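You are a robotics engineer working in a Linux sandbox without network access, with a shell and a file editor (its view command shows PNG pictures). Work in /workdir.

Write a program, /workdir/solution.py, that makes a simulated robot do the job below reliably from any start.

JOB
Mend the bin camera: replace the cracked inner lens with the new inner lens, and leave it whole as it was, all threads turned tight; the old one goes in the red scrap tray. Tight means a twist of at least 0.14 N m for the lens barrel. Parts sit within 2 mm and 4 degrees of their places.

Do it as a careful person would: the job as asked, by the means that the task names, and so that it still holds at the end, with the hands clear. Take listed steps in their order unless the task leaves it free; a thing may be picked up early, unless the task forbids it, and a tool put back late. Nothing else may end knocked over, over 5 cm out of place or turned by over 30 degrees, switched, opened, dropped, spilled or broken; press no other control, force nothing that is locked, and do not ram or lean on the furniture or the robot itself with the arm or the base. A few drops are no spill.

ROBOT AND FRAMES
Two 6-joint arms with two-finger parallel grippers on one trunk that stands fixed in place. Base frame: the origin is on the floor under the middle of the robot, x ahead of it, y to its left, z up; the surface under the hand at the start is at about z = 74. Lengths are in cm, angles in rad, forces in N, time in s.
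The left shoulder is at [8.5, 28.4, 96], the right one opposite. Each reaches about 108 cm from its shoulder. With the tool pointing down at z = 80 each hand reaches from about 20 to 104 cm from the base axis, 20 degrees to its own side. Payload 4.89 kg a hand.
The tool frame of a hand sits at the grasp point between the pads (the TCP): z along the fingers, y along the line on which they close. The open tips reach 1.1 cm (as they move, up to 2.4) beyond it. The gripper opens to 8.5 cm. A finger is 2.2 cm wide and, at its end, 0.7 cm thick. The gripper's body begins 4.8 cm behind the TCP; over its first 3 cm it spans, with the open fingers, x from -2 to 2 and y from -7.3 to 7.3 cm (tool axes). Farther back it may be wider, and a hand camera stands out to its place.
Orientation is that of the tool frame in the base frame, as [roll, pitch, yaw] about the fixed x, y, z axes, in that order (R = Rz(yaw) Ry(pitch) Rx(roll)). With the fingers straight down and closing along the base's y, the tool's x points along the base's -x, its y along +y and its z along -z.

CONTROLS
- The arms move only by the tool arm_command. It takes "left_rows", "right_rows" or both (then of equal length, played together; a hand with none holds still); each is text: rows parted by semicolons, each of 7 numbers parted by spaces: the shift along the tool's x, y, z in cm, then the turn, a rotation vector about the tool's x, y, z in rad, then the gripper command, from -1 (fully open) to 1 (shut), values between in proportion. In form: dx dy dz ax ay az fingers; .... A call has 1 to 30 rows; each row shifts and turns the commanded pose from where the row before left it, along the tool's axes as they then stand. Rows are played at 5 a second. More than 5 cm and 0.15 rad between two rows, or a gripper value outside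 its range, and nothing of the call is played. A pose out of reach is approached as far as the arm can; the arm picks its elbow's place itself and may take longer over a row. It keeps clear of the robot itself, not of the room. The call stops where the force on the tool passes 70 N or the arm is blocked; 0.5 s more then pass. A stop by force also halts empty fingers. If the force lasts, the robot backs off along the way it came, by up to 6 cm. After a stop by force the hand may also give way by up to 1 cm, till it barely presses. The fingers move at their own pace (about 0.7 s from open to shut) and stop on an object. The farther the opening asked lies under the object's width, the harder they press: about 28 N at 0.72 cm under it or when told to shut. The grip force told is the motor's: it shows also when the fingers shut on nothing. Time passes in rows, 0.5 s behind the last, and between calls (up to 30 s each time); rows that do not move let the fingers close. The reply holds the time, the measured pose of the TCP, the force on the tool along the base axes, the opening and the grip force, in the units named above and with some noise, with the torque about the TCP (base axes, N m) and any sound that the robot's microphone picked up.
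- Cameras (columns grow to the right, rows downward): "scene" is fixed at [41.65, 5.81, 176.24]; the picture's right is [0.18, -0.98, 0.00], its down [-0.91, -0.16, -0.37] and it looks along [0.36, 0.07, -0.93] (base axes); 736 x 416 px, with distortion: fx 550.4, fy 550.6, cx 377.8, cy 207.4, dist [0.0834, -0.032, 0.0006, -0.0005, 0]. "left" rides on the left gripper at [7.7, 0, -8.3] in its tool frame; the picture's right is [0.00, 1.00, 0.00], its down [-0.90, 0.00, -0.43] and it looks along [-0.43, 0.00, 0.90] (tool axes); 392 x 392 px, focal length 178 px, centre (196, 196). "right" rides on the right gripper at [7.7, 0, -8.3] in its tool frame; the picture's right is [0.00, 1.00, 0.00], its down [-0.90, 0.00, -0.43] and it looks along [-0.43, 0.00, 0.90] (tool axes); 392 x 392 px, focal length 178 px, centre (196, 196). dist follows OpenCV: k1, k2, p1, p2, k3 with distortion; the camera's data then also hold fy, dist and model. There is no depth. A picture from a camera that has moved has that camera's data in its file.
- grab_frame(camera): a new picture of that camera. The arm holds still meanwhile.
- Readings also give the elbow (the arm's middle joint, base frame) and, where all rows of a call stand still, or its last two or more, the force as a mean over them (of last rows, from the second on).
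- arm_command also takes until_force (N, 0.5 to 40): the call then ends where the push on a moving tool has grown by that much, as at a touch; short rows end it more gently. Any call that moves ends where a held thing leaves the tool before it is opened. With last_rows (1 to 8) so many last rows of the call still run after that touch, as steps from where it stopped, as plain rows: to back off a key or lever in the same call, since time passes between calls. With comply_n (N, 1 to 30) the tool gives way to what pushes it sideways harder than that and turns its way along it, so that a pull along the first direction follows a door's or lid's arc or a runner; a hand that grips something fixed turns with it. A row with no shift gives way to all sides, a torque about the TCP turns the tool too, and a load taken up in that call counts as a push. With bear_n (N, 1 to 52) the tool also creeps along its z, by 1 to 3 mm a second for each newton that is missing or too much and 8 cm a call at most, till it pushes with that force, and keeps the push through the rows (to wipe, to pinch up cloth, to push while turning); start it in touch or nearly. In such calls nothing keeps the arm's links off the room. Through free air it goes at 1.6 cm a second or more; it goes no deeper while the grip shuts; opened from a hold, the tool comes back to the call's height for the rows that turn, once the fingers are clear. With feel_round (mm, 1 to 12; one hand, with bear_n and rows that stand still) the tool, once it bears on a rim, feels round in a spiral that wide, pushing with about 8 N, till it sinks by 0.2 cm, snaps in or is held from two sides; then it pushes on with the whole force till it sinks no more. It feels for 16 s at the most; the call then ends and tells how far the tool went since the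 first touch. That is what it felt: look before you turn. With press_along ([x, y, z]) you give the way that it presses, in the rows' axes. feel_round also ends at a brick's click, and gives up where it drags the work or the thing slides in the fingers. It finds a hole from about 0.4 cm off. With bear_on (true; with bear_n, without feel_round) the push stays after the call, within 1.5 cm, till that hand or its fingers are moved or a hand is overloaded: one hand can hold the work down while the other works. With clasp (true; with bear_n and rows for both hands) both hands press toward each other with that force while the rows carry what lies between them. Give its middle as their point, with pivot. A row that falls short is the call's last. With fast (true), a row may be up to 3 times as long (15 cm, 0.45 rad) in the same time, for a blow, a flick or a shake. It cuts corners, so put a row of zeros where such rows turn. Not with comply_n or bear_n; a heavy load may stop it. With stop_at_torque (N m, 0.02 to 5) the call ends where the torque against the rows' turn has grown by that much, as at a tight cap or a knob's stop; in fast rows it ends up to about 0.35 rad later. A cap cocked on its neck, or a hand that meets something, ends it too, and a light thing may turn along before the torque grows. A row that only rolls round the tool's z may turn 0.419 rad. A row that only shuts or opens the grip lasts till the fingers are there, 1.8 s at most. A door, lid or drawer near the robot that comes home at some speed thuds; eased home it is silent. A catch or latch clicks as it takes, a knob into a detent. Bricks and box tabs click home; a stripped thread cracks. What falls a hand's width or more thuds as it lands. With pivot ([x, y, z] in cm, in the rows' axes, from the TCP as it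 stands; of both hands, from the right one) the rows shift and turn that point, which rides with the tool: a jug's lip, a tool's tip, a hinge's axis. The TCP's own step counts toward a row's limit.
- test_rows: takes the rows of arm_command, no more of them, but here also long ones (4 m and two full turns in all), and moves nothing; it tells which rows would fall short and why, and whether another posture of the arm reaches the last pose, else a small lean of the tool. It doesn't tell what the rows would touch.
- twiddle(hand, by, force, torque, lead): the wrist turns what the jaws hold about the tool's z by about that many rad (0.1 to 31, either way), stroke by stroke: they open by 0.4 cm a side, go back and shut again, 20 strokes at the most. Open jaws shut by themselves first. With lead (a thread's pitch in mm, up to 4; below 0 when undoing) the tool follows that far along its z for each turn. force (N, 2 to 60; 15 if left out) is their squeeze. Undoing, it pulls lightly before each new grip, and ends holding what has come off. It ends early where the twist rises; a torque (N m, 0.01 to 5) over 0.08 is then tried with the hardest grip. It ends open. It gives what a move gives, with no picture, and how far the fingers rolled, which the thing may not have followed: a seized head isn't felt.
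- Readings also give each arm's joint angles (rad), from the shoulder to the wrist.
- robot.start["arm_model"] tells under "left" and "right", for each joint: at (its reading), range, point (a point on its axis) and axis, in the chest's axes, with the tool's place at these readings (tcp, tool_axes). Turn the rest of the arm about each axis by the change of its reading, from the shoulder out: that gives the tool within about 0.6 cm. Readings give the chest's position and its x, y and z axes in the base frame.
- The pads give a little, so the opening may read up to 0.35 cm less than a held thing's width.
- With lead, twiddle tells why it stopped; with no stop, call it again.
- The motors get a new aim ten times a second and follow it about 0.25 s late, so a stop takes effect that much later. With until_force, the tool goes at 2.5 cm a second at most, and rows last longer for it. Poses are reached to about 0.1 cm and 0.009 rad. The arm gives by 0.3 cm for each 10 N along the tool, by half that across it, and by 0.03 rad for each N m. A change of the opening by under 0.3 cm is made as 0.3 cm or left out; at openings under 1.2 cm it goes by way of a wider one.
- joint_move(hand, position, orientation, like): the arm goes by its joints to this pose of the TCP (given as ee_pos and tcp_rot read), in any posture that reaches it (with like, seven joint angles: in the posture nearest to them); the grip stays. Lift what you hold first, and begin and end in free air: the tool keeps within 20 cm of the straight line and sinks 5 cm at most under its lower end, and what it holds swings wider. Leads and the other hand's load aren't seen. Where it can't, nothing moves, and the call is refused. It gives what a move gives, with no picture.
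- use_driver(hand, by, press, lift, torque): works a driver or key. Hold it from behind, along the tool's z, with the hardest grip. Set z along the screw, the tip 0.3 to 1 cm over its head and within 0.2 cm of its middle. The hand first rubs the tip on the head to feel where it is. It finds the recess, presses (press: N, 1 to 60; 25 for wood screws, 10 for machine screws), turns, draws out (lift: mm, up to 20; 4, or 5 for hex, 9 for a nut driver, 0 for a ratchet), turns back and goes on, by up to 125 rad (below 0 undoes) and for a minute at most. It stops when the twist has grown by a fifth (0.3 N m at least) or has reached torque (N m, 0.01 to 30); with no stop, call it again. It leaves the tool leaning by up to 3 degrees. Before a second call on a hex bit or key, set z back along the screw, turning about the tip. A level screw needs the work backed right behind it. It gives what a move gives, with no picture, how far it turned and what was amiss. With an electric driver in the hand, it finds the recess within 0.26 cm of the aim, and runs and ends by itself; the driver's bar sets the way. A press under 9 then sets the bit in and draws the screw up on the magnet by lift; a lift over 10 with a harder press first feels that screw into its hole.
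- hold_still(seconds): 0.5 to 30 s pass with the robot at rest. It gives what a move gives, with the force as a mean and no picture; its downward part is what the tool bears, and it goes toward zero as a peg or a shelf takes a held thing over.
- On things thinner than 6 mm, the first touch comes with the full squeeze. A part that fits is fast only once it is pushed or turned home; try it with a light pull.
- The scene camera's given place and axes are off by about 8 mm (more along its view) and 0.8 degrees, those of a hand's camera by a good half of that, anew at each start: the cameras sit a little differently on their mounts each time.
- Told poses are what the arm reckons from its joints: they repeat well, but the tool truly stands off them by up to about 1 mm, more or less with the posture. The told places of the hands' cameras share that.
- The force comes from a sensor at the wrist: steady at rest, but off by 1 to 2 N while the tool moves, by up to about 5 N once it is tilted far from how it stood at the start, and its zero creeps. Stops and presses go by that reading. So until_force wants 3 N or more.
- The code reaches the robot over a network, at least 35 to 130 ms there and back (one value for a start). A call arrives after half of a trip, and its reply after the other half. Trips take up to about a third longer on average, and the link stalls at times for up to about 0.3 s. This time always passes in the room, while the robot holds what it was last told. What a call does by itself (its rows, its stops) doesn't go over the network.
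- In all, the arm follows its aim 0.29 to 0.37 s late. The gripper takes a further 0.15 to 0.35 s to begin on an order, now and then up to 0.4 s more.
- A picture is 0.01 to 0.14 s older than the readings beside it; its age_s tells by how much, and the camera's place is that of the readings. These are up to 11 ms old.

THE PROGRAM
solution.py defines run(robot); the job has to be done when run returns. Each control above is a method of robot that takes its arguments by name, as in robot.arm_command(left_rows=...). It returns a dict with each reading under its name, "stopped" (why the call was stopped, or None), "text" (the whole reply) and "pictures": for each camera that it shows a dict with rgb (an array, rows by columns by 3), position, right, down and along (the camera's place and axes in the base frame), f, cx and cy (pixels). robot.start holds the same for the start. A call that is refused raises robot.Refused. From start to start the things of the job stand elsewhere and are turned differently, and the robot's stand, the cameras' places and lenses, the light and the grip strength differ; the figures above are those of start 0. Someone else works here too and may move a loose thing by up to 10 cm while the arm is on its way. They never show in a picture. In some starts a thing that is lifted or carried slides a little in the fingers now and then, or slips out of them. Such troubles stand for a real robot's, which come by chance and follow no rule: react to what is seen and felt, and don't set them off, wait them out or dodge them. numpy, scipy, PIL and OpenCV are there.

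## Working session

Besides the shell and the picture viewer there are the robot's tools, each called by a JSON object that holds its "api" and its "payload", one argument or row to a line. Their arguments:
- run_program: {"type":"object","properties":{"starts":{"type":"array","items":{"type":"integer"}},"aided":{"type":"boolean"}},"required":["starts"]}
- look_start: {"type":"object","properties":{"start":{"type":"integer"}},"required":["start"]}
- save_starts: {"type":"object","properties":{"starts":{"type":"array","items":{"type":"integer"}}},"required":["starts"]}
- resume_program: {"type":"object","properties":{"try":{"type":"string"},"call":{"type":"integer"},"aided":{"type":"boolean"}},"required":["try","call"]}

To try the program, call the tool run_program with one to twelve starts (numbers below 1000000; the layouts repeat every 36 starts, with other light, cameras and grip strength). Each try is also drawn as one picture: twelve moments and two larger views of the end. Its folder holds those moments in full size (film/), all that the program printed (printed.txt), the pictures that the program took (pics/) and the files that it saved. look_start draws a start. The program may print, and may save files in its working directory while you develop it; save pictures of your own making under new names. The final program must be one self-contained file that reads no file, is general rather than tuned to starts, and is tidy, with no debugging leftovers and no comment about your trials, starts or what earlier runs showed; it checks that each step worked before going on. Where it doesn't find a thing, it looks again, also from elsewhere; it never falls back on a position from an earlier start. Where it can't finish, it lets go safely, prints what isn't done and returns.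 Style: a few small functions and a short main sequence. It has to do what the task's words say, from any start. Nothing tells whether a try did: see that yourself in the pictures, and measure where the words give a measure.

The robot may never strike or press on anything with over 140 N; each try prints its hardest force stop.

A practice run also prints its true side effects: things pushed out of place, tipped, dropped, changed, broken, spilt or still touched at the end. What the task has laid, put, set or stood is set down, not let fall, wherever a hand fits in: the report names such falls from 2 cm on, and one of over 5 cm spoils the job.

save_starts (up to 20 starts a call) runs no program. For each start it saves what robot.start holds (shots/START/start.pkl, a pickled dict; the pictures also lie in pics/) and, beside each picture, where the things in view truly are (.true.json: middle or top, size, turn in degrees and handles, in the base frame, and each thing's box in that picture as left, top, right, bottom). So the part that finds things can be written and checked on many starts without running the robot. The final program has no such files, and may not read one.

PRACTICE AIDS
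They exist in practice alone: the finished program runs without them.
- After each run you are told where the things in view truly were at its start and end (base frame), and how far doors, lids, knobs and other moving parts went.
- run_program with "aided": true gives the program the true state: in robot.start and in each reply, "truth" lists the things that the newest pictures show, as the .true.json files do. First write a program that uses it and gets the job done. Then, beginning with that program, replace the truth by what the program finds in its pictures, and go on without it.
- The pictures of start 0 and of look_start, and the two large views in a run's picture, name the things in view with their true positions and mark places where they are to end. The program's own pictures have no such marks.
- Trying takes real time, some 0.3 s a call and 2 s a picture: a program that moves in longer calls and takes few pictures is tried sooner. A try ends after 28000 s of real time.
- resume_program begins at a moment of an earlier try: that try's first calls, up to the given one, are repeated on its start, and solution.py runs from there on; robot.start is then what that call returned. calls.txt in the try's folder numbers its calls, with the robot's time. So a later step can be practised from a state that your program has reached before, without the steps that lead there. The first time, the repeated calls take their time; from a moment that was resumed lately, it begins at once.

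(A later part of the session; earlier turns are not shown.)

```bash
cd /workdir && cat src/b_move.py src/c_bench.py
```

```text
# ---------------------------------------------------------------- moving

def attitude(yaw, tilt=0.0):
    """The tool's axes: fingers down, turned by yaw, the camera's side raised by tilt."""
    return Rotation.from_euler("ZY", [yaw, np.pi + tilt]).as_matrix()


def wrap(angle):
    return (angle + np.pi) % (2 * np.pi) - np.pi


class Hand:
    """One arm. Its pose is told as x, y, z, yaw, tilt."""

    def __init__(self, robot, side):
        self.robot, self.side, self.reply = robot, side, robot.start
        self.root = np.array(robot.start["arm_model"][side]["point"][0][:2])
        self.opening, self.mount = 8.5, np.zeros(6)
        self.eye = self.rot.T @ (robot.start["pictures"][side]["position"] - self.pos)
        self.at = self.measured(0.0)
        self.aim = self.pos, self.rot

    def read(self, name):
        return np.array(self.reply[f"{self.side}_{name}"], float)

    @property
    def pos(self):
        return self.read("ee_pos")

    @property
    def rot(self):
        return Rotation.from_euler("xyz", self.read("tcp_rot")).as_matrix()

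    @property
    def calibrated(self):
        return self.mount.any()

    def measured(self, near_yaw):
        rot = self.rot
        yaw = near_yaw + wrap(np.arctan2(-rot[0, 1], rot[1, 1]) - near_yaw)
        return np.r_[self.pos, yaw, np.arctan2(rot[2, 0], -rot[2, 2])]

    def bearing(self, place):
        """The yaw at which the wrist is in the middle of its range over this place."""
        return np.arctan2(*(place[:2] - self.root)[::-1])

    def ceiling(self, place, yaw=0.0, tilt=0.0):
        """How high the tool gets over this place; 0 if it is out of reach."""
        along = attitude(yaw, tilt)[:, 2]
        wrist = place[:2] - 24.2 * along[:2] - self.root
        lean = np.arctan2(along[:2] @ wrist / np.linalg.norm(wrist), -along[2])
        span = np.sqrt(max(wrist @ wrist - 13.4 ** 2, 0)) - 10 * np.cos(lean)
        if not 20 < span < 81.4:
            return 0.0
        return 96 + np.sqrt(81.4 ** 2 - span ** 2) + 10 * np.sin(lean) + 24.2 * along[2]

    def reaches(self, place):
        return self.ceiling(place) > TABLE + 13

    def nearest(self, place):
        """This place, or the nearest one at its height that the downward tool reaches."""
        inward = np.r_[self.root - place[:2], 0.0] / 200
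        return next((place + n * inward for n in range(120) if self.ceiling(place + n * inward) > place[2]), place)

    def look(self):
        """A picture, with the camera's place reckoned from the tool's so that both share one error."""
        picture = self.robot.grab_frame(camera=self.side)["pictures"][self.side]
        return View({**picture, "position": self.pos + self.rot @ self.eye}, self.mount)

    def play(self, path, **options):
        rows = []
        for pose in path:
            (pos, rot), self.aim = self.aim, (pose[:3], attitude(*pose[3:]))
            turn = Rotation.from_matrix(rot.T @ self.aim[1]).as_rotvec()
            rows.append([*rot.T @ (pose[:3] - pos), *turn, 1 - self.opening / 4.25])
        text = ";".join(" ".join(f"{value:.6f}" for value in row) for row in rows)
        self.reply = self.robot.arm_command(**{f"{self.side}_rows": text}, **options)
        return self.reply["stopped"]

    def move(self, pos=None, z=None, yaw=None, tilt=None, step=3.0, turn=0.12, rest=0, **options):
        """Go straight to a pose; what is left out stays. Gives the reason for a stop."""
        start, goal = self.at, self.at.copy()
        for index, value in ((slice(3), pos), (2, z), (3, yaw), (4, tilt)):
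            if value is not None:
                goal[index] = value
        change = goal - start
        count = int(max(np.linalg.norm(change[:3]) / step, np.linalg.norm(change[3:]) / turn)) + 1
        path = list(np.linspace(start, goal, count + 1)) + [goal] * rest
        for first in range(0, len(path), 30):
            stop = self.play(path[first:first + 30], **options)
            if stop:
                weighted = change * (1, 1, 1, 100, 100)
                done = (self.measured(start[3] + change[3] / 2) - start) @ weighted
                self.at = start + change * np.clip(done / (change @ weighted + 1e-9), 0, 1)
                self.aim = self.at[:3], attitude(*self.at[3:])
                return stop
        self.at = goal
        return None

    def fly(self, **goal):
        """A move through free air, after which the commanded pose is checked against the arm's."""
        stop = self.move(**goal)
        if stop:
            raise Mishap(stop)
        pos, rot = self.aim
        gain = 1.0 if np.linalg.norm(self.pos - pos) > 0.3 else 0.6
        turn = np.clip(Rotation.from_matrix(rot.T @ self.rot).as_rotvec(), -0.05, 0.05)
        self.aim = (pos + gain * np.clip(self.pos - pos, -1.5, 1.5),
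                    rot @ Rotation.from_rotvec(0.4 * turn).as_matrix())

    def grip(self, opening):
        """Open or shut the fingers; gives the width that they stop at."""
        self.opening = opening
        self.play([self.at, self.at])
        return float(self.read("grip_width"))

    def hull(self):
        """Points that bound the hand, in the tool's axes."""
        half = max(self.opening, 4.6) / 2
        corners = [(x, y, z) for z, xs, ys in (
            (2.3, (-1.1, 1.1), (half, half + 0.8)), (0.0, (-1.4, 1.4), (half + 2.2,)),
            (-1.5, (-2, 2), (half + 4.0,)), (-4.8, (-3, 0, 3), (2, 4, 7.3)),
            (-6.0, (-5.5, 4.5), (0, 2.5)), (-6.5, (7, 8.6, 10.2), (1.5,)),
            (-12.0, (-5, 0, 5), (0, 4.5)), (-18.0, (-5, 5), (0, 4.5)), (-24.0, (-7, 7), (0, 7)),
        ) for x in xs for y in ys]
        return np.vstack([corners, np.multiply(corners, (1, -1, 1))])


# ---------------------------------------------------------------- the bench

class Part:
    """A round loose part, and where it was last seen."""

    def __init__(self, name, colour, shape=RING):
        self.name, self.colour, self.shape = name, colour, shape
        self.radius, self.half = shape[0]
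        self.centre, self.axis = None, UP
        self.known = True  # whether the way it lies is known
        self.fitted = False  # whether it is in its place on the camera
        self.hold = None  # its centre and axis in the tool's axes, while it is held

    @property
    def upright(self):
        return self.known and self.axis[2] > 0.999

    @property
    def looks(self):
        """The colour and shape to look for; a standing barrel is best told by its mouth."""
        if self.shape is BARREL and self.upright:
            return ("red", THROAT) if self.fitted else ("hollow", MOUTH)
        return self.colour, self.shape

    @property
    def top(self):
        return self.centre[2] + self.drop(-self.axis)

    def drop(self, axis):
        """How far it reaches below its centre with its axis lying so."""
        return -solid(self.shape, np.zeros(3), axis)[:, 2].min()


def box_gap(points, centre, yaw, half):
    """How far points on the level lie outside a box."""
    turn = np.array([[np.cos(yaw), -np.sin(yaw)], [np.sin(yaw), np.cos(yaw)]])
    return np.linalg.norm(np.maximum(abs((points - centre[:2]) @ turn) - half[:2], 0), axis=-1)


def box_points(centre, yaw, half, height, count=9):
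    """Points round the edge of a box at that height."""
    side = np.linspace(-1, 1, count)
    unit = np.array([p for s in side for p in ((s, -1), (s, 1), (-1, s), (1, s))]) * half[:2]
    turn = np.array([[np.cos(yaw), np.sin(yaw)], [-np.sin(yaw), np.cos(yaw)]])
    return np.column_stack([centre[:2] + unit @ turn, np.full(len(unit), height)])


class Bench:
    """What stands where: the camera, the tray, the parts, and where the table is bare."""

    CELLS = np.moveaxis(np.mgrid[25:130, -80:81], 0, -1).astype(float)

    def __init__(self, parts):
        self.parts = parts
        self.body = self.tray = None  # each a centre and a yaw
        self.bare = np.zeros(self.CELLS.shape[:2], bool)
        self.depth = None

    def note(self, view):
        """Add the bare table in a view to the map, and work out how deep the rest is."""
        spots = np.dstack([self.CELLS, np.full(self.bare.shape, TABLE)])
        seen = view.sample(view.table, view.project(spots)) > 0.99
        distance = np.linalg.norm(view.frame()[0] - spots[seen].mean(axis=0)) if seen.any() else 0
        self.bare |= ndimage.minimum_filter(seen, 1 + 2 * int(distance / 45))
        clear = self.bare.copy()
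        for centre, yaw, size in self.boxes():
            clear |= box_gap(self.CELLS, centre, yaw, size) < (3 if size[0] > 5 else 0.7)
        labels = ndimage.label(~clear)[0]
        clear |= np.bincount(labels.ravel())[labels] < 28
        self.depth = ndimage.distance_transform_edt(~clear) - ndimage.distance_transform_edt(clear)

    def boxes(self, without=None):
        found = [(*self.body, size) for size in (PLATE, HOUSING, SOCKET) if self.body]
        if self.tray:
            found.append((*self.tray, (*TRAY[:2], TRAY_FLOOR)))
            found += [(post, 0, (0.5, 0.5, TRAY[2])) for post in box_points(*self.tray, TRAY, TRAY[2])]
        for part in self.parts:
            if part is not without and part.centre is not None and part.hold is None:
                reach = part.radius if part.upright else np.hypot(part.radius, part.half)
                found.append((part.centre, 0, (reach, reach, part.top)))
        return found

    def unknown(self, points):
        """How deep points lie in the ground that was never seen bare."""
        cells = np.moveaxis(points - self.CELLS[0, 0], -1, 0)
        return ndimage.map_coordinates(self.depth, cells, order=1, cval=10.0)

    def height(self, points, margin, without=None):
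        """The height of what stands at these points or within the margin of them."""
        top = TABLE + np.clip(3 * (self.unknown(points) + margin), 0, 27)
        for centre, yaw, size in self.boxes(without):
            top = np.where(box_gap(points, centre, yaw, size) < margin, np.maximum(top, size[2]), top)
        return top

    def support(self, place):
        """The height of the flat top under a place."""
        tops = [size[2] for size in (PLATE, HOUSING) if box_gap(place[:2], *self.body, size) == 0]
        if self.tray and box_gap(place[:2], *self.tray, TRAY) == 0:
            tops.append(TRAY_FLOOR)
        return max(tops, default=TABLE)

    def on_camera(self, part, within):
        """Whether a part is so near the socket's axis, and higher than the housing."""
        return np.linalg.norm(part.centre[:2] - self.body[0]) < within and part.top > HOUSING[2]

    def lie(self, part, sightings, unsure):
        """How a part lies, by its outlines; lying flat is likeliest. Gives what fit gives."""
        tries = []
        for guess in (UP, -UP, *(np.array([np.cos(a), np.sin(a), 0]) for a in np.arange(6) * np.pi / 3)):
            free = miss, centre, axis, _ = fit(sightings, part.shape, part.centre, guess, 3.0, 0.4, unsure)
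            floor = self.support(centre)
            tries.append((miss + 0.25 + 0.3 * min(abs(centre[2] - part.drop(axis) - floor), 0.6), free))
            if guess[2]:
                flat = fit(sightings, part.shape, np.r_[centre[:2], floor + part.half], guess, mount=unsure)
                tries.append((flat[0], flat))
        miss, centre, axis, mount = min(tries, key=lambda entry: entry[0] - 0.03 * entry[1][2][2])[1]
        return miss, centre, barrel_axis(sightings, centre, axis) if part.shape is BARREL else axis, mount

    def headroom(self, hull, place, yaw, tilt=0.0, margin=1.5, without=None):
        """The least height of the tool over this place at which the hull clears everything."""
        points = hull @ attitude(yaw, tilt).T
        return np.max(self.height(place[:2] + points[:, :2], margin, without) - points[:, 2])

    def squeeze(self, hull, place, yaw, tilt=0.0, without=None):
        """How badly the hull fits in at this pose; 0 if there is room all round."""
        return sum(weight * np.clip(self.headroom(hull, place, yaw, tilt, margin, without) - place[2], 0, 3)
                   for margin, weight in ((0.1, 9), (0.8, 3), (2.0, 1), (3.5, 0.3)))

    def spot(self, hands, part, room):
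        """A bare place in front of the camera that these hands reach, with room all round."""
        gap = -self.depth
        for centre, yaw, size in self.boxes(part):
            gap = np.minimum(gap, box_gap(self.CELLS, centre, yaw, size))
        cost = np.linalg.norm(self.CELLS - self.body[0] + (12, 0), axis=-1) + 6 * np.maximum(room - gap, 0)
        for index in np.argsort(cost, axis=None):
            cell = self.CELLS.reshape(-1, 2)[index]
            if all(hand.ceiling(cell) > TABLE + 28 for hand in hands):
                return cell
        raise Stuck("there is no room to put a part down")


def find_body(views):
    """The bin camera's centre and yaw: a red mouth over a dark box on the bare table."""
    best, found = 1.2, None
    for view in views:
        dark = ~view.table & (view.bright < 0.8)
        for place, size, hull in view.patches("red", BARREL_HOME + MOUTH[0, 1]):
            for yaw in np.arange(0, np.pi, 0.04) if 1.5 < size < 4.2 else ():
                top = [box_points(place, yaw, (6.5, 1.5), HOUSING[2]), box_points(place, yaw, (9.7, 3.7), PLATE[2])]
                rim = [box_points(place, yaw, np.add(PLATE, gap), TABLE) for gap in (1.0, 2.5)]
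                score = (view.sample(dark, view.project(np.vstack(top))).mean()
                         + view.sample(view.table, view.project(np.vstack(rim))).mean())
                if score > best:
                    best, found = score, (place[:2], yaw)
    return found


def find_tray(view):
    """The red tray's centre and yaw, if it is seen whole."""
    for _, size, hull in view.patches("red", TRAY[2]):
        if 10 < size < 20:
            rim = view.at_height(hull, TRAY[2])[:, :2].astype(np.float32)
            centre, sides, turn = cv2.minAreaRect(rim)
            if 11 < max(sides) < 17 and 8.5 < min(sides) < 14:
                return np.array(centre), np.radians(turn + 90 * (sides[1] > sides[0]))
    return None
```

```bash
cd /workdir && cat src/d_job.py
```

```text
# ---------------------------------------------------------------- the job

class Job:
    """One hand works at a time, while the other waits at its side."""

    def __init__(self, robot):
        self.robot = robot
        self.hands = [Hand(robot, "left"), Hand(robot, "right")]
        self.hand = self.main = self.hands[0]
        self.barrel = Part("lens barrel", "black", BARREL)
        self.old, self.new = Part("cracked lens", "blue"), Part("new lens", "blue")
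        self.rings = [Part("iris ring", "yellow"), Part("outer lens", "green"), Part("light filter", "red")]
        self.bench = Bench([self.barrel, self.old, self.new, *self.rings])

    # Getting about

    def nearer(self, place):
        return min(self.hands, key=lambda hand: np.linalg.norm(hand.root - place[:2]))

    def use(self, place, wanted=None):
        """Work on with the wanted hand if it reaches the place, else with the nearer one."""
        wanted = wanted or self.main
        chosen = wanted if wanted.reaches(place) else self.nearer(place)
        self.park([hand for hand in self.hands if hand is not chosen])
        self.hand = chosen
        return chosen

    def park(self, hands):
        for self.hand in hands:
            place = np.r_[self.hand.root + (39, 6 * np.sign(self.hand.root[1])), TABLE + 31]
            if np.linalg.norm(self.hand.at[:3] - place) > 1:
                self.travel(place, 0.0)

    def travel(self, place, yaw, tilt=0.0, load=None):
        """Go up, across and down to a place, or to as near over it as is clear."""
        hand = self.hand
        hull = np.vstack([hand.hull(), solid(load.shape, *load.hold)]) if load else hand.hull()
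        way = np.linspace(hand.at, (*place, yaw, tilt), 30)
        needs = [self.bench.headroom(hull, pose, *pose[3:]) + (4.0 if load is self.barrel else 1.5) for pose in way]
        far = np.linalg.norm(way[-1, :2] - way[0, :2]) > 5
        high = max(*needs, place[2], (TABLE + 7.5 + hull[:, 2].max()) * far)
        start, end = (min(high, hand.ceiling(pose, *pose[3:])) for pose in way[[0, -1]])
        if start > hand.at[2] + 0.1:
            hand.fly(z=start, step=1.5)
        hand.fly(pos=(*place[:2], max(end, place[2])), yaw=yaw, tilt=tilt)
        if max(place[2], needs[-1]) < end - 0.1:
            hand.fly(z=max(place[2], needs[-1]))

    # Finding things

    def look(self, place=None, turn=0.0):
        """A picture by the working hand, from where it is or from over a place."""
        if place is not None:
            self.travel(self.hand.nearest(place), self.hand.bearing(place) + turn)
        view = self.hand.look()
        self.bench.note(view)
        return view

    def views(self, near=None):
        """Pictures from more and more places, for finding what is missing."""
        lookouts = [np.array([x, y]) for x in (75.0, 50.0) for y in (0.0, 30.0, -30.0)]
        for place in [near, None, *lookouts][near is None:]:
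            if place is None:
                self.park(self.hands)
                yield View(self.robot.grab_frame(camera="scene")["pictures"]["scene"])
            else:
                self.use(place)
                yield from (self.look(np.r_[place[:2], TABLE + 22], turn) for turn in (0.0, 2.1, -2.1))

    def sight(self, view, part, within=15.0):
        """Where the patch that is most likely the part puts it, and its outline; or None."""
        (colour, shape), bench = part.looks, self.bench
        middle = part.centre + shape[:, 1].mean() * part.axis
        small, large = 2 * shape[0, 0], np.hypot(2 * shape[0, 0], np.ptp(shape[:, 1]))
        hidden = [solid(1.2 * twin.shape, twin.centre, twin.axis) for twin in bench.parts
                  if twin is not part and twin.colour == part.colour and twin.centre is not None]
        if colour == "black":
            hidden += [np.vstack([box_points(*bench.body, np.add(size, 0.3), size[2]) for size in (PLATE, HOUSING)])]
        best = within, None
        for place, size, hull in view.patches(colour, middle[2], hidden):
            away = np.linalg.norm(place - middle)
            if not 0.7 * small < size < (1.3 if part.known else 2.0) * large:
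                continue
            if away > 2 and (view.around(view.paper, hull) > 0.6 or bench.unknown(place[None, :2])[0] > 5
                             or part is not self.old and bench.support(place) == TRAY_FLOOR):
                continue
            cost = away + 2 * abs(size - np.clip(size, small, large))
            if cost < best[0]:
                best = cost, (place - middle + part.centre, (view, view.edges(colour, hull)))
        return best[1]

    def recheck(self, part):
        """Look at a part that should lie as it did; gives how far it was from its known place."""
        seen = self.sight(self.look(), part)
        if seen:
            miss, centre, _, _ = fit([seen[1]], part.looks[1], seen[0], part.axis)
            if miss < GOOD_FIT:
                away, part.centre = np.linalg.norm(centre - part.centre), centre
                return away
        part.known = False
        return np.inf

    def circle(self, part, heights):
        """The part's outlines as seen from all round, with the tool so high over its middle."""
        sightings = []
        self.hand.grip(8.5)
        for turn, height in zip((0.0, 2.1, -2.1, 0.0), heights):
            seen = self.sight(self.look(part.centre + height * UP, turn), part)
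            if seen:
                part.centre = seen[0]
                sightings.append(seen[1])
        if len(sightings) < len(heights) - 1:
            part.known = False
            raise Mishap(f"the {part.name} is not to be seen")
        return sightings

    def calibrate(self, part):
        """Find how the hand's camera sits on its mount, and just where an upright part stands."""
        sightings = self.circle(part, np.array([8.0, 3.0, 3.0, 0.0]) + GRASP)
        miss, centre, _, mount = fit(sightings, part.looks[1], part.centre, UP, mount=1.0)
        if miss > 0.7 * GOOD_FIT:
            part.known = part.fitted
            raise Mishap(f"the views of the {part.name} do not agree")
        part.centre, self.hand.mount = centre, self.hand.mount + mount

    def study(self, part):
        """Find a part that has strayed, and tell how it lies."""
        part.known = part.fitted = False
        part.centre = np.r_[part.centre[:2], TABLE + part.radius]
        seen = first(self.sight(view, part, 200.0) for view in self.views(part.centre))
        if not seen:
            raise Stuck(f"the {part.name} is nowhere to be seen")
        part.centre = seen[0]
        hand = self.use(part.centre)
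        for height in np.array([14.0, 4.0]) + 2 * part.half:
            sightings = self.circle(part, [height] * 3)
            miss, part.centre, part.axis, mount = self.bench.lie(part, sightings, not hand.calibrated)
        if miss > GOOD_FIT:
            raise Mishap(f"the views of the {part.name} do not agree")
        part.known, hand.mount = True, hand.mount + mount

    def survey(self):
        """Find the camera, the tray and the new lens."""
        bench = self.bench
        views = [View(self.robot.start["pictures"][camera]) for camera in ("left", "right", "scene")]
        for view in views:
            bench.note(view)
        bench.body = find_body(views) or first(find_body([view]) for view in self.views())
        if not bench.body:
            raise Stuck("the bin camera is nowhere to be seen")
        self.main = self.nearer(bench.body[0])
        self.use(bench.body[0])
        views.insert(0, self.look(np.r_[bench.body[0] - (8, 0), TABLE + 26]))
        bench.body = find_body(views[:1]) or bench.body
        for part in (self.old, *self.rings, self.barrel):
            part.centre, part.known, part.fitted = self.home(part), True, True
        bench.tray = first(map(find_tray, views))
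        self.new.centre = np.r_[bench.body[0], TABLE + self.new.half]
        seen = first(self.sight(view, self.new, 200.0) for view in views)
        if seen:
            self.new.centre = seen[0]
        else:
            self.study(self.new)
        self.use(bench.body[0])
        self.calibrate(self.barrel)
        self.set_axis(self.barrel.centre[:2])

    def set_axis(self, place):
        """Take this place for the axis of the camera's socket and of all that is fitted on it."""
        self.bench.body = place, self.bench.body[1]
        for part in self.bench.parts:
            if part.fitted:
                part.centre = self.home(part)

    def home(self, part):
        """Where a part's centre belongs."""
        level = self.rings.index(part) + 1 if part in self.rings else 0
        return np.r_[self.bench.body[0], BARREL_HOME if part is self.barrel else LENS_HOME + level * RING_PITCH]

    # Handling

    def roomiest(self, poses, part=None):
        """Of some (place, yaw, tilt, dislike), the pose in reach that leaves the hand most room."""
        hand, hull = self.hand, self.hand.hull()
        poses = [pose for pose in poses if hand.ceiling(*pose[:3]) > pose[0][2] + 7
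                 and abs(pose[1] - hand.bearing(pose[0])) < 2.9]
        if not poses:
            raise Stuck("a part lies out of reach")
        return min(poses, key=lambda pose: self.bench.squeeze(hull, *pose[:3], part) + pose[3])[:3]

    def grasp(self, part):
        """The place, yaw and tilt at which to take a part, if may be so that it can be stood up."""
        bearing, lying = self.hand.bearing(part.centre), abs(part.axis[2]) < 0.7
        ways = [(turn, 0.0, 0.03 * abs(turn) + 2 * (part.axis[2] < 0.7)) for turn in np.linspace(-2.8, 2.8, 29)]
        ways += [(turn, np.sign(abs(turn) - 1) * tilt, 3 + tilt)
                 for turn in (-2.8, -2.4, -0.5, 0.0, 0.5, 2.4, 2.8) for tilt in (0.15, 0.3, 0.45, 0.6)]
        if lying:
            toward = np.arctan2(-part.axis[1], -part.axis[0]) - bearing
            ways += [(wrap(toward), 0.0, 0.0), (wrap(toward + np.pi), 0.0, 1.0)]
        elif part.axis[2] < 0:
            ways += [(turn, LOW_TILT, 0.0) for turn in SIDEWAYS]
        point = part.centre + 1.8 * part.axis * (lying and part is self.barrel)
        floor = part.centre[2] - part.drop(part.axis)
        poses = []
        for turn, tilt, dislike in ways:
            depth = 1.1 if tilt or lying and part is self.barrel else 1.7 if lying else GRASP
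            place = point - depth * attitude(bearing + turn, tilt)[:, 2]
            place[2] = max(place[2], floor + 2.8)
            poses.append((place, bearing + turn, tilt, dislike))
        return self.roomiest(poses, part)

    def approach(self, part, wanted):
        """Bring a hand's open fingers round a part, following it if it is moved."""
        for _ in range(4):
            if not part.known:
                self.study(part)
            hand = self.use(part.centre, wanted)
            if part.upright and not hand.calibrated:
                self.calibrate(part)
            hand.grip(2 * part.radius + 2.8)
            place, yaw, tilt = self.grasp(part)
            offset = place - part.centre
            self.travel(hand.nearest(place + 4 * UP), yaw)
            if self.recheck(part) > 1.0:
                continue
            self.travel(part.centre + offset + 3 * UP, yaw, tilt)
            if hand.move(pos=part.centre + offset, step=0.5, until_force=5):
                part.known = False
            elif tilt or not part.upright or self.recheck(part) < 0.8:
                return hand.fly(pos=part.centre + offset)
            hand.fly(z=hand.at[2] + 5)
        raise Mishap(f"the {part.name} could not be got between the fingers")

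    def close_on(self, part):
        """Shut the fingers and note how the part sits in them."""
        hand, square = self.hand, part.upright and not self.hand.at[4]
        width = hand.grip(0.0)
        if width < 1.2 or square and (abs(width - 2 * part.radius) > 0.4 or self.recheck(part) > 1.0):
            part.known = False
            raise Mishap(f"the fingers missed the {part.name}")
        part.hold, part.fitted = (hand.rot.T @ (part.centre - hand.pos), hand.rot.T @ part.axis), False

    def check_hold(self, part):
        """See how the held part sits: one that has slid down seems to have come nearer the camera."""
        hand, hold = self.hand, part.hold[0]
        self.check_grip(part)
        part.centre = hand.pos + hand.rot @ hold
        if self.recheck(part) > 0.8:
            raise Mishap(f"the {part.name} has slid too far in the fingers")
        seen = hand.rot.T @ (part.centre - hand.pos)
        hold[2] += (seen[0] - hold[0]) * (hold[2] - part.half - hand.eye[2]) / (hand.eye[0] - seen[0])

    def check_grip(self, part):
        if self.hand.read("grip_width") < 1.2:
            raise Mishap(f"the {part.name} slipped out")

    def let_go(self, part):
        hand = self.hand
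        part.centre, part.axis, part.hold = hand.pos + hand.rot @ part.hold[0], hand.rot @ part.hold[1], None
        hand.grip(2 * part.radius + 2.0)

    def put_down(self, part, place, tilt=0.0):
        """Set the held part down there by touch, with the hand at that tilt."""
        hand, support = self.hand, self.bench.support(place)
        poses = []
        for turn in SIDEWAYS if tilt or not part.upright else (0.0, *SIDEWAYS):
            offset, axis = (attitude(hand.bearing(place) + turn, tilt) @ vector for vector in part.hold)
            goal = np.r_[place, support + part.drop(axis)] - offset
            poses.append((goal, hand.bearing(place) + turn, tilt, 0.01 * len(poses)))
        goal, yaw, _ = self.roomiest(poses)
        self.travel(goal + 2 * UP, yaw, 0.0, part)
        if tilt:
            self.travel(goal + 2 * UP, yaw, tilt, part)
        touched = hand.move(z=goal[2] - 0.6, step=0.2, until_force=3)
        self.check_grip(part)
        self.let_go(part)
        part.known = bool(part.upright and not tilt and touched and abs(hand.pos[2] - goal[2]) < 1.0)
        if part.known:
            part.centre[2], part.axis = support + part.half, UP
            self.recheck(part)
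        hand.fly(z=hand.at[2] + 2 * part.half + 2)
        if tilt:
            hand.fly(tilt=0.0)

    def fetch(self, part, wanted, upright=True):
        """Get a part into the wanted hand, standing it up and handing it over by way of the table."""
        for _ in range(6):
            self.approach(part, wanted)
            self.close_on(part)
            tilt, (x, y, z) = self.hand.at[4], part.hold[1]
            if self.hand is wanted and not tilt and (part.upright or not upright):
                return
            if upright and not part.upright and abs(y) < 0.35 and -0.7 < np.arctan2(x, -z) < 2.7:
                tilt = np.clip(np.arctan2(x, -z), LOW_TILT, HIGH_TILT + 0.35 * (part is self.barrel and not tilt))
            room = 7 if part.upright and not tilt else 15
            self.put_down(part, self.bench.spot([self.hand, wanted], part, room), tilt)
        raise Stuck(f"the {part.name} cannot be stood upright")

    def set_aside(self, part):
        if part.hold is None:
            self.fetch(part, self.main)
        self.put_down(part, self.bench.spot([self.main], part, 7))

    def lower_on(self, part, goal, yaw):
        """Lower the held part over the camera till it bears at the goal, feeling round if it does not."""
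        hand, axes = self.hand, attitude(yaw)
        clear, step = (6.7, 0.25) if part is self.barrel else (0.9, 0.1)
        self.travel(goal - axes @ part.hold[0] + clear * UP, yaw, 0.0, part)
        for dx, dy in ((0, 0), (1, 0), (-1, 0), (0, 1), (0, -1), (2, 0), (-2, 0)):
            self.check_hold(part)
            aim = goal + axes @ ((0.1 * dx, 0.1 * dy, 0) - part.hold[0])
            hand.fly(pos=(*aim[:2], hand.at[2]))
            hand.fly(z=aim[2] + clear, step=0.5)
            if hand.move(z=aim[2] - 0.5, step=step, until_force=4) and hand.pos[2] < aim[2] + 0.2:
                return self.check_grip(part)
            hand.fly(z=aim[2] + clear + 0.4, step=0.5)
        raise Mishap(f"the {part.name} does not go into its place")

    # The steps

    def unscrew(self):
        barrel, home = self.barrel, self.home(self.barrel)
        hand = self.use(home)
        start, end = hand.bearing(home) + np.array([-STROKE, STROKE]) / 2
        hand.grip(7.4)
        self.travel(home + (GRASP + 4) * UP, start)
        if hand.move(pos=home + GRASP * UP, step=0.5, until_force=5):
            raise Mishap("something is in the way round the barrel")
        for stroke in range(10):
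            if abs(hand.grip(0.0) - 2 * barrel.radius) > 0.4:
                raise Mishap("the fingers missed the barrel")
            hand.move(yaw=end, turn=0.4 if stroke else 0.12, stop_at_torque=0.25 if stroke else 0.5)
            z = hand.at[2]
            if stroke >= 4 and not hand.move(z=z + 0.5, step=0.1, until_force=5):
                barrel.hold, barrel.fitted = (GRASP * UP, -UP), False
                hand.fly(z=min(z + 8, hand.ceiling(home)), step=1.0)
                return self.check_hold(barrel)
            hand.move(z=z)
            hand.grip(5.6)
            hand.fly(yaw=start, turn=0.4)
            hand.fly(pos=(*home[:2], min(z + THREAD_PITCH * STROKE / (2 * np.pi), home[2] + GRASP + 0.45)))
        raise Mishap("the barrel does not come off")

    def take_off_barrel(self):
        if self.barrel.fitted:
            self.unscrew()
        if self.bench.on_camera(self.barrel, 9):
            self.set_aside(self.barrel)

    def take_off_rings(self):
        if self.rings[-1].fitted:
            self.use(self.bench.body[0])
            self.calibrate(self.rings[-1])
            self.set_axis((self.rings[-1].centre[:2] + self.bench.body[0]) / 2)
        for ring in reversed(self.rings):
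            if self.bench.on_camera(ring, 9):
                self.set_aside(ring)

    def scrap(self):
        """Lay the cracked lens in the tray."""
        bench, lens = self.bench, self.old
        bench.tray = bench.tray or first(map(find_tray, self.views()))
        if not bench.tray:
            raise Stuck("the scrap tray is nowhere to be seen")
        self.fetch(lens, self.main if self.main.reaches(bench.tray[0]) else self.nearer(bench.tray[0]), False)
        for _ in range(4):
            before = bench.tray[0]
            self.travel(self.hand.nearest(np.r_[before, TABLE + 14]), self.hand.bearing(before), 0.0, lens)
            bench.tray = find_tray(self.look())
            if not bench.tray or not self.hand.reaches(bench.tray[0]):
                raise Mishap("the scrap tray has been moved")
            if np.linalg.norm(bench.tray[0] - before) < 2:
                break
        self.put_down(lens, bench.tray[0])
        view = self.look(np.r_[bench.tray[0], TABLE + 14])
        bench.tray, seen = find_tray(view), self.sight(view, lens)
        if not (bench.tray and seen and box_gap(seen[0][:2], *bench.tray, np.add(TRAY, -1.5)) == 0):
            lens.known = False
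            raise Mishap("the cracked lens is not in the tray")

    def seat(self, ring):
        self.fetch(ring, self.main)
        home = self.home(ring)
        self.lower_on(ring, home, self.main.bearing(home))
        self.let_go(ring)
        ring.centre, ring.axis = home, UP
        ring.known = ring.fitted = self.recheck(ring) < 0.2
        if not ring.fitted:
            raise Mishap(f"the {ring.name} is not in its seat")

    def screw_on(self):
        barrel, home, hand = self.barrel, self.home(self.barrel), self.main
        start, end = hand.bearing(home) + np.array([STROKE, -STROKE]) / 2
        self.fetch(barrel, hand)
        self.lower_on(barrel, home + 0.5 * UP, start)
        self.let_go(barrel)
        barrel.centre, barrel.axis, barrel.fitted = home + 0.4 * UP, UP, True
        for _ in range(9):
            idle = hand.read("moment")[2]
            hand.grip(0.0)
            hand.move(z=hand.at[2] - 0.08)
            if hand.move(yaw=end, turn=0.2, stop_at_torque=0.1):
                break
            hand.grip(5.6)
            hand.fly(yaw=start, turn=0.4)
            hand.fly(pos=(*home[:2], hand.at[2]))
        for _ in range(12):
            if hand.read("moment")[2] - idle > TIGHT:
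                break
            hand.move(yaw=hand.at[3] - 0.05, rest=2)
        twist = hand.read("moment")[2] - idle
        hand.grip(7.0)
        barrel.centre = home
        if twist < TIGHT or self.recheck(barrel) > 0.3:
            raise Mishap("the barrel is not home and tight")

    def build(self):
        """Fit what is missing of the stack, from the bottom up, and then the barrel."""
        self.take_off_barrel()
        for ring in (self.new, *self.rings):
            if not ring.fitted:
                self.seat(ring)
        self.screw_on()

    # When things go wrong

    def free_hand(self):
        """Set down what is still held; note as lost what is not."""
        hand = self.hand
        for part in self.bench.parts:
            if part.hold is not None:
                part.known = False
                if hand.grip(0.0) > 1.2:
                    self.put_down(part, self.bench.spot([hand], part, 7), hand.at[4])
                else:
                    self.let_go(part)
        hand.grip(max(hand.opening, 6.5))
        hand.fly(z=min(hand.at[2] + 5, max(hand.ceiling(hand.at, *hand.at[3:]), hand.at[2])))

    def in_place(self, part):
        """Whether a part is in its place on the camera, as seen from two sides."""
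        home = self.home(part)
        hand = self.use(home)
        for turn in (1.4, -1.4):
            part.centre, part.axis, part.known = home, UP, True
            part.fitted = True
            self.travel(hand.nearest(home + (2 * part.half + 3) * UP), hand.bearing(home) + turn)
            if self.recheck(part) > (0.8 if part is self.barrel else 0.2):
                part.known = part.fitted = False
                return False
        part.centre = home
        return True

    def take_stock(self):
        """From the top of the stack down, see what is still in place and where the rest has got to."""
        for part in (self.barrel, *self.rings[::-1], self.old, self.new):
            if (part.fitted or not part.known and self.bench.on_camera(part, 2)) and self.in_place(part):
                return
            if not part.known:
                self.study(part)
            if self.bench.on_camera(part, 3):
                return

    def persist(self, step):
        """Do a step; after a mishap, set things straight and try it again."""
        trouble = None
        for _ in range(10):
            try:
                if trouble:
                    self.free_hand()
                if trouble and self.main.calibrated:
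                    self.take_stock()
                return step()
            except Mishap as mishap:
                trouble = mishap
        raise Stuck(str(trouble))

    def withdraw(self):
        for _ in range(3):
            try:
                self.free_hand()
                return self.park(self.hands)
            except (Mishap, Stuck, self.robot.Refused) as reason:
                print(f"The hands are not clear yet: {reason}.")


def first(found):
    return next(filter(None, found), None)


def run(robot):
    job = Job(robot)
    steps = [("finding the parts", job.survey),
             ("taking off the barrel", job.take_off_barrel),
             ("taking off the rings", job.take_off_rings),
             ("scrapping the cracked lens", job.scrap),
             ("fitting the new lens, the rings and the barrel", job.build)]
    try:
        while steps:
            job.persist(steps[0][1])
            steps.pop(0)
        print("The new lens is fitted, the barrel is tight and the cracked lens is in the tray.")
    except (Stuck, robot.Refused) as reason:
        print(f"Stopped: {reason}. Not done: {'; '.join(name for name, _ in steps)}.")
    job.withdraw()
```

```bash
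cd /workdir && cat dev/harness.py dev/chaos.py build.sh lg.sh ms.sh; cat dev/lib.py dev/crops.py; ls runs | tail -30
```

```text
# ======== development harness ========
import pickle as _pk, time as _time, functools as _ft, traceback as _tb
np.set_printoptions(precision=2, suppress=True, linewidth=220)
_LOG = open("log.txt", "w"); _S = dict(n=0, depth=0, truth={}, clock=0, job=None, calls=0, tag="")
_NAMES = {"lens barrel": "lens barrel", "cracked lens": "cracked inner lens", "new lens": "inner lens", "iris ring": "iris ring", "outer lens": "outer lens", "light filter": "light filter"}
def _log(*a): print(f"{_S['calls']:4d} {_S['clock']:6.1f}", "  " * _S["depth"], *a, file=_LOG, flush=True)
def _err(p):
    t = _S["truth"].get(_NAMES[p.name])
    if not t or p.centre is None: return "(unseen)"
    c = np.array(t["centre"], float)
    return f"err {p.centre - c} true {c} tilt {t['tilt']} axis {p.axis}" + ("" if p.known else " UNKNOWN")
class _Proxy:
    def __init__(s, r): s.r = r; s.start = r.start; s.Refused = r.Refused; s.state = r.start
    def _t(s, rep):
        if _S["calls"] > _BUDGET: raise RuntimeError("dev budget")
        _S["calls"] += 1; _S["clock"] = rep.get("clock", _S["clock"])
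        if "truth" in rep: _S["truth"] = {x["name"]: x for x in rep["truth"]}
    def arm_command(s, **k):
        if _HOOK: k = _HOOK(s, k) or k
        rep = s.r.arm_command(**k); s._t(rep); s.state = rep
        side = "left" if "left_rows" in k else "right"
        std = ('clock', 'left_', 'right_', 'chest', 'left joints', 'right joints', 'stopped', 'stops so far')
        ex = [l for l in rep['text'].split('\n') if not l.startswith(std)]
        opt = {a: b for a, b in k.items() if not a.endswith("rows")}
        if rep["stopped"] or ex or opt or np.linalg.norm(rep[side + "_contact_force"]) > 8:
            _log(">", side[0], opt or "", rep[side + "_ee_pos"], "F", rep[side + "_contact_force"], "Mz", rep[side + "_moment"][2], "w", rep[side + "_grip_width"], (rep["stopped"] or "")[:60], ex or "")
        return rep
    def grab_frame(s, camera):
        rep = s.r.grab_frame(camera=camera); s._t(rep); _S["n"] += 1
        job = _S["job"]
        rep["state"] = {k: v for k, v in s.state.items() if k != "pictures"}; rep["side"] = camera
        rep["mount"] = next((h.mount for h in job.hands if h.side == camera), np.zeros(6))
        _pk.dump(rep, open(f"{_S['n']:03d}_{_S['tag']}.pkl", "wb"))
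        return rep
    def __getattr__(s, n): return getattr(s.r, n)
def _wrap(name, quiet=False):
    f = getattr(Job, name)
    @_ft.wraps(f)
    def g(self, *a, **k):
        _S["job"] = self; part = next((x for x in a if isinstance(x, Part)), None)
        args = [x.name if isinstance(x, Part) else x.side if isinstance(x, Hand) else np.round(x, 2) if isinstance(x, (float, np.ndarray)) else x for x in a]
        if not quiet: _log(name, self.hand.side[0], *args)
        _S["depth"] += 1; old = _S["tag"]; _S["tag"] = name + ("-" + part.name.split()[0] if part else "") if name not in ("recheck", "check_hold") else old
        try: r = f(self, *a, **k)
        except (Mishap, Stuck) as e:
            if not getattr(e, "told", 0): _log("!!", type(e).__name__, e); e.told = 1
            raise
        finally: _S["depth"] -= 1; _S["tag"] = old
        if name == "recheck": _log(f"see#{_S['n']} {part.name} away {r:.2f} miss {_S.get('miss', -1):.2f}", _err(part))
        if name in ("calibrate", "study"): _log(f"= #{_S['n']} miss {_S.get('miss', -1):.2f}", _err(part), np.round(self.hand.mount, 3).tolist() if name == "calibrate" else "")
        if name == "check_hold": _log("hold", part.hold[0])
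        if name == "grasp": _log("grasp", r[0], "yaw-b %.2f tilt %.2f" % (r[1] - self.hand.bearing(r[0]), r[2]))
        return r
    setattr(Job, name, g)
for _n in ("survey calibrate study approach close_on put_down lower_on unscrew lift_barrel scrap seat screw_on free_hand take_stock in_place set_aside withdraw take_off_barrel take_off_rings build").split():
    if hasattr(Job, _n): _wrap(_n)
for _n in ("recheck", "grasp", "check_hold"): _wrap(_n, True)
_fit = fit
def fit(*a, **k):
    r = _fit(*a, **k); _S["miss"] = r[0]; return r
_lie = Bench.lie
def _lie2(*a):
    r = _lie(*a); _S["miss"] = r[0]; return r
Bench.lie = _lie2
_HOOK = None; _BUDGET = 900
_run = run
def run(robot):
    t = _time.time()
    try: _run(_Proxy(robot))
    except Exception: _log(_tb.format_exc()); print(_tb.format_exc()[-600:])
    _log("END real %.0f" % (_time.time() - t), {n: (x.get("centre", x.get("top")), x.get("tilt")) for n, x in _S["truth"].items()})

# ======== dev: let parts fall on purpose, to practise the recovery ========
_C = dict(rng=None, left=3)
_plain = _Proxy.arm_command
def _chaos(s, **k):
    if _C["rng"] is None: _C["rng"] = np.random.default_rng(int(s.start["pictures"]["scene"]["rgb"].sum()) + _SEED)
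    rng, job = _C["rng"], _S["job"]
    key = "left_rows" if "left_rows" in k else "right_rows"
    held = job and [p for p in job.bench.parts if p.hold is not None]
    rows = np.array([[float(v) for v in r.split()] for r in k[key].split(";")])
    if held and len(k) == 1 and _C["left"] and abs(job.hand.at[4]) < 0.01 and np.linalg.norm(rows[:, :2].sum(0)) > 4 and len(rows) < 30 and rng.random() < _P * (2 if held[0] is job.barrel else 1):
        _C["left"] -= 1
        n = int(rng.integers(1, min(len(rows), 14))); turns = int(rng.choice([0, 4, 7]))
        first_ = [*rows[:n], *[[0, 0, 0, 0, 0.13, 0, 1]] * turns]
        out = first_ + [[0, 0, 0, 0, 0, 0, -0.7]] * 4 + [[0, 0, 0, 0, -0.13, 0, -0.7]] * turns
        _log("DROP", held[0].name, "row", n, "of", len(rows), "tilt", turns * 0.13)
        fmt = lambda rs: ";".join(" ".join(f"{v:.6f}" for v in r) for r in rs)
        if len(out) > 30: _plain(s, **{key: fmt(first_)}); out = out[len(first_):]
        rep = _plain(s, **{key: fmt(out)}); rep["stopped"] = "dev drop"
        return rep
    return _plain(s, **k)
_Proxy.arm_command = _chaos
_P, _SEED, _BUDGET = 0.3, 1, 1100
#!/bin/sh
cd /workdir; cat src/a_see.py src/b_move.py src/c_bench.py src/d_job.py "$@" > solution.py; cd /tmp && python3 -c "import ast;ast.parse(open('/workdir/solution.py').read())"; wc -l /workdir/solution.py
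#!/bin/sh
# lg.sh RUN [width] : compact log
sed -e 's/stopped in row [0-9]* ([a-z]* hand): //' -e 's/the force on the tool changed.*/TOUCH/' -e "s/{'until_force': \([0-9]*\)}/uf\1/" -e "s/{'stop_at_torque': \([0-9.]*\)}/tq\1/" -e 's/ tilt 0 axis \[0. 0. 1.\]//' -e 's/\[ */[/g' -e 's/\([0-9.]\)  */\1 /g' /workdir/runs/$1/log.txt | cut -c1-${2:-170}
#!/bin/sh
# ms.sh NNN : mishaps and studies of a batch
for d in /workdir/runs/$1_*; do b=$(basename $d); echo "== $b"; /workdir/lg.sh $b ${2:-160} | grep -E '!!|= #|END|Error|heard|DROP' | grep -v "miss 0.[0-3].* \[.*,.*,.*,.*,.*\]" | head -${3:-25}; done
import pickle,glob,sys,time,json
for f in ('a_see','b_move','c_bench','d_job'): exec(open(f'/workdir/src/{f}.py').read())
from PIL import Image
np.set_printoptions(precision=2,suppress=True,linewidth=200)
def L(f):
    r=pickle.load(open(f,'rb')); p=list(r['pictures'].values())[0]
    return p,{x['name']:x for x in r.get('truth',[])},r
def overlay(v,edges,pts,half=42,sc=4,text=''):
    c=np.round(edges.mean(0)).astype(int)
    im=np.pad(v.camera['rgb'],((half,half),(half,half),(0,0)))[c[1]:c[1]+2*half,c[0]:c[0]+2*half]
    im=(255*(im/255.)**0.7).astype('u1')
    im=cv2.resize(im,None,fx=sc,fy=sc,interpolation=cv2.INTER_CUBIC)
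    tr=lambda p:((p-c+half+.5)*sc-.5)
    if pts is not None:
        uv=v.project(pts); cv2.polylines(im,[cv2.convexHull(np.round(tr(uv)).astype('i4'))],True,(255,255,255),1)
    for p in tr(edges): cv2.circle(im,tuple(np.round(p).astype(int)),1,(255,255,0),-1)
    cv2.putText(im,text,(3,14),0,0.45,(255,0,255),1)
    return im
def sheet(ims,cols,out='pics/v.png'):
    ims=list(ims)
    while len(ims)%cols: ims.append(np.zeros_like(ims[0]))
    Image.fromarray(np.vstack([np.hstack(ims[r:r+cols]) for r in range(0,len(ims),cols)])).save(out)
class Fake:
    def __init__(s,n): s.start=pickle.load(open(f'/workdir/shots/{n}/start.pkl','rb'))
import sys; sys.path.insert(0,'dev')
from lib import *
def crop(f,name,half=30,sc=4,gamma=0.6):
    p,t,r=L(f); v=View(p,r.get('mount',np.zeros(6)))
    if name not in t: return np.zeros((2*half*sc,2*half*sc,3),'u1')
    c=np.round(v.project(np.array(t[name]['centre'],float)[None])[0]).astype(int)
    c=np.clip(c,0,p['rgb'].shape[1::-1])
    im=np.pad(p['rgb'],((half,half),(half,half),(0,0)))[c[1]:c[1]+2*half,c[0]:c[0]+2*half]
    im=(255*(im/255.)**gamma).astype('u1'); im=cv2.resize(im,None,fx=sc,fy=sc,interpolation=cv2.INTER_CUBIC)
    cv2.putText(im,f"{f.split('/')[-2][4:]} #{f.split('/')[-1][:3]} t{t[name]['tilt']} z{t[name]['centre'][2]}",(3,14),0,0.45,(255,255,0),1)
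    return im
if __name__=='__main__':
    name=sys.argv[1]; run=sys.argv[2]
    sheet([crop(glob.glob(f'runs/{run}/{int(n):03d}_*.pkl')[0],name) for n in sys.argv[3:]],5)
010_start0
011_start0
012_start1
012_start2
012_start3
012_start4
012_start6
012_start8
013_start7
014_start1
015_start1
016_start2
017_start0
017_start19
017_start3
017_start32
017_start5
017_start7
018_start0
018_start19
018_start3
018_start32
018_start5
018_start7
019_start10
019_start11
019_start12
019_start13
019_start14
019_start9
```

```bash
cd /workdir && for r in runs/019_start9 runs/019_start13 runs/019_start11; do echo == $r; grep -n "out of reach" $r/log.txt | cut -c1-420 | head -14; done; echo; for r in runs/018_*; do echo $r $(grep -c "out of reach" $r/log.txt); done
```

```text
== runs/019_start9
54: 129  271.0        > l  [86.35, 4.34, 86.77] F [0.3, -0.1, 0.5] Mz -0.01 w 3.56  ['left hand out of reach, approached as far as the arm can: row 4 (row 4: joint 3 at its end (1 is at the shoulder); short by 0.1 cm and 0.122 rad)']
114: 245  491.3        > l  [86.34, 16.29, 84.43] F [0.3, 0.4, 0.2] Mz -0.01 w 0.0 stopped in row 8 (left hand): the held thing left the tool;  ['left hand out of reach, approached as far as the arm can: row 8 (row 8: joint 3 at its end (1 is at the shoulder); short by 0.1 cm and 0.105 rad)']
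117: 249  497.0    > l  [86.47, 16.27, 85.31] F [0.0, -0.5, 0.0] Mz -0.04 w 6.52  ['left hand out of reach, approached as far as the arm can: row 2 (row 2: joint 3 at its end (1 is at the shoulder); short by 1.6 cm and 0.0 rad)']
120: 250  498.2      > l  [86.68, 16.17, 87.39] F [0.4, -0.1, 0.1] Mz -0.04 w 6.52  ['left hand out of reach, approached as far as the arm can: row 2 (row 2: joint 3 at its end (1 is at the shoulder); short by 0.7 cm and 0.0 rad)']
121: 254  503.3      > l  [90.02, 24.81, 88.18] F [0.8, -0.8, 0.3] Mz -0.02 w 8.52  ['left hand out of reach, approached as far as the arm can: row 5 (row 5: joint 3 at its end (1 is at the shoulder); short by 0.9 cm and 0.017 rad)']
122: 256  504.4      > l  [90.41, 25.31, 88.56] F [0.1, -0.3, 0.2] Mz -0.01 w 8.52  ['left hand out of reach, approached as far as the arm can: row 1 (row 1: joint 3 at its end (1 is at the shoulder); short by 1.9 cm and 0.017 rad)']
123: 258  505.6      > l  [90.44, 24.58, 88.98] F [0.1, 0.1, -0.1] Mz -0.02 w 8.52  ['left hand out of reach, approached as far as the arm can: row 1 (row 1: joint 3 at its end (1 is at the shoulder); short by 1.8 cm and 0.017 rad)']
124: 264  521.0      > l  [87.48, 31.02, 80.82] F [0.1, -1.1, 0.5] Mz -0.03 w 8.52  ['left hand out of reach, approached as far as the arm can: row 19 (row 19: joint 6 at its end (1 is at the shoulder); short by 0.1 cm and 0.087 rad)']
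138: 280  550.3      > l  [97.59, 38.41, 94.96] F [0.5, -0.6, -0.4] Mz 0.02 w 6.56  ['left hand out of reach, approached as far as the arm can: row 1 (row 1: joint 3 at its end (1 is at the shoulder); short by 1.2 cm and 0.017 rad)']
139: 287  564.3      > l  [93.15, 39.76, 91.52] F [0.5, 0.1, 0.6] Mz 0.01 w 8.52  ['left hand out of reach, approached as far as the arm can: row 28 (row 28: joint 6 at its end (1 is at the shoulder); short by 0.1 cm and 0.105 rad)']
140: 288  565.3      > l  [93.12, 39.77, 91.55] F [0.3, -0.3, 0.5] Mz 0.0 w 8.52  ['left hand out of reach, approached as far as the arm can: row 1 (row 1: joint 6 at its end (1 is at the shoulder); short by 0.1 cm and 0.122 rad)']
147: 300  590.4        > l  [97.69, 34.2, 80.76] F [0.5, -0.5, 0.1] Mz 0.01 w 6.44  ['left hand out of reach, approached as far as the arm can: row 3 (row 3: joint 3, 6 at its end (1 is at the shoulder); short by 0.2 cm and 0.122 rad)']
== runs/019_start13
87: 235  459.3    > r  [73.02, -3.59, 88.08] F [-2.4, 0.5, -2.2] Mz 0.12 w 3.55  ['right hand out of reach, approached as far as the arm can: row 9 (row 9: joint 3 at its end (1 is at the shoulder); short by 0.0 cm and 0.122 rad)']
97: 242  475.4      > r  [63.95, 3.21, 103.3] F [-2.4, -0.2, -1.8] Mz 0.06 w 6.47  ['right hand out of reach, approached as far as the arm can: row 9 (row 9: joint 3 at its end (1 is at the shoulder); short by 1.4 cm and 0.0 rad)']
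== runs/019_start11
101: 233  473.4    > r  [80.19, -8.41, 87.95] F [0.7, -0.2, 0.7] Mz -0.01 w 3.6  ['right hand out of reach, approached as far as the arm can: row 14 (row 14: joint 3 at its end (1 is at the shoulder); short by 0.1 cm and 0.122 rad)']
105: 235  477.2      > r  [71.85, 6.49, 83.95] F [0.6, -0.3, 0.7] Mz -0.01 w 3.6  ['right hand out of reach, approached as far as the arm can: row 8 (row 8: joint 3 at its end (1 is at the shoulder); short by 3.0 cm and 0.122 rad)']
107: 241  486.8    > r  [69.64, 12.57, 84.89] F [0.9, -0.9, 0.5] Mz -0.04 w 6.57  ['right hand out of reach, approached as far as the arm can: row 3 (row 3: joint 3 at its end (1 is at the shoulder); short by 1.5 cm and 0.0 rad)']
110: 242  487.8      > r  [69.08, 13.88, 85.69] F [0.7, 0.1, 0.8] Mz -0.02 w 6.57  ['right hand out of reach, approached as far as the arm can: row 1 (row 1: joint 3 at its end (1 is at the shoulder); short by 1.0 cm and 0.0 rad)']
111: 243  488.8      > r  [68.8, 14.79, 86.27] F [0.6, -0.1, 1.2] Mz -0.01 w 6.57  ['right hand out of reach, approached as far as the arm can: row 1 (row 1: joint 3 at its end (1 is at the shoulder); short by 1.3 cm and 0.017 rad)']
112: 244  492.0      > l  [60.3, 22.17, 100.08] F [0.3, 0.4, 0.5] Mz -0.01 w 8.53  ['left hand out of reach, approached as far as the arm can: row 12 (row 12: the arm would meet the other arm; short by 1.7 cm and 0.017 rad)']
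113: 245  493.0      > l  [60.37, 22.1, 100.11] F [0.1, 0.5, 0.0] Mz -0.01 w 8.53  ['left hand out of reach, approached as far as the arm can: row 1 (row 1: the arm would meet the other arm; short by 2.5 cm and 0.017 rad)']
114: 247  494.1      > l  [60.37, 22.11, 100.11] F [0.6, 0.5, 0.4] Mz -0.01 w 8.53  ['left hand out of reach, approached as far as the arm can: row 1 (row 1: the arm would meet the other arm; short by 2.6 cm and 0.017 rad)']
115: 252  501.5      > l  [61.5, 21.22, 93.67] F [0.5, 0.5, 0.7] Mz -0.01 w 8.53  ['left hand out of reach, approached as far as the arm can: row 1 (row 1: the arm would meet the other arm; short by 1.8 cm and 0.017 rad)']
117: 256  510.2      > l  [59.38, 22.09, 83.51] F [-10.3, -5.3, 6.7] Mz -0.6 w 8.53  ['left hand out of reach, approached as far as the arm can: row 19 (row 19: joint 6 at its end (1 is at the shoulder); short by 0.5 cm and 0.122 rad)']
118: 260  514.5      > l  [53.86, 25.24, 82.26] F [0.9, 0.0, 0.4] Mz -0.01 w 8.53  ['left hand out of reach, approached as far as the arm can: row 2 (row 2: joint 6 at its end (1 is at the shoulder); short by 0.2 cm and 0.122 rad)']
127: 282  556.7      > l  [70.7, 28.41, 96.48] F [0.8, 0.8, 0.5] Mz -0.01 w 8.53  ['left hand out of reach, approached as far as the arm can: row 4 (row 4: the arm would meet the other arm; short by 0.0 cm and 0.105 rad)']
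133: 292  569.8      > l  [67.81, 27.18, 96.85] F [1.3, 2.6, 0.6] Mz 0.17 w 8.53  ['left hand out of reach, approached as far as the arm can: row 1 (row 1: the arm would meet the other arm; short by 0.4 cm and 0.0 rad)']
134: 294  571.1      > l  [67.91, 27.16, 96.81] F [0.7, 2.0, 1.3] Mz 0.1 w 8.53  ['left hand out of reach, approached as far as the arm can: row 1 (row 1: the arm would meet the other arm; short by 1.6 cm and 0.017 rad)']

runs/018_start0 0
runs/018_start19 0
runs/018_start3 0
runs/018_start32 0
runs/018_start5 0
runs/018_start7 0
```

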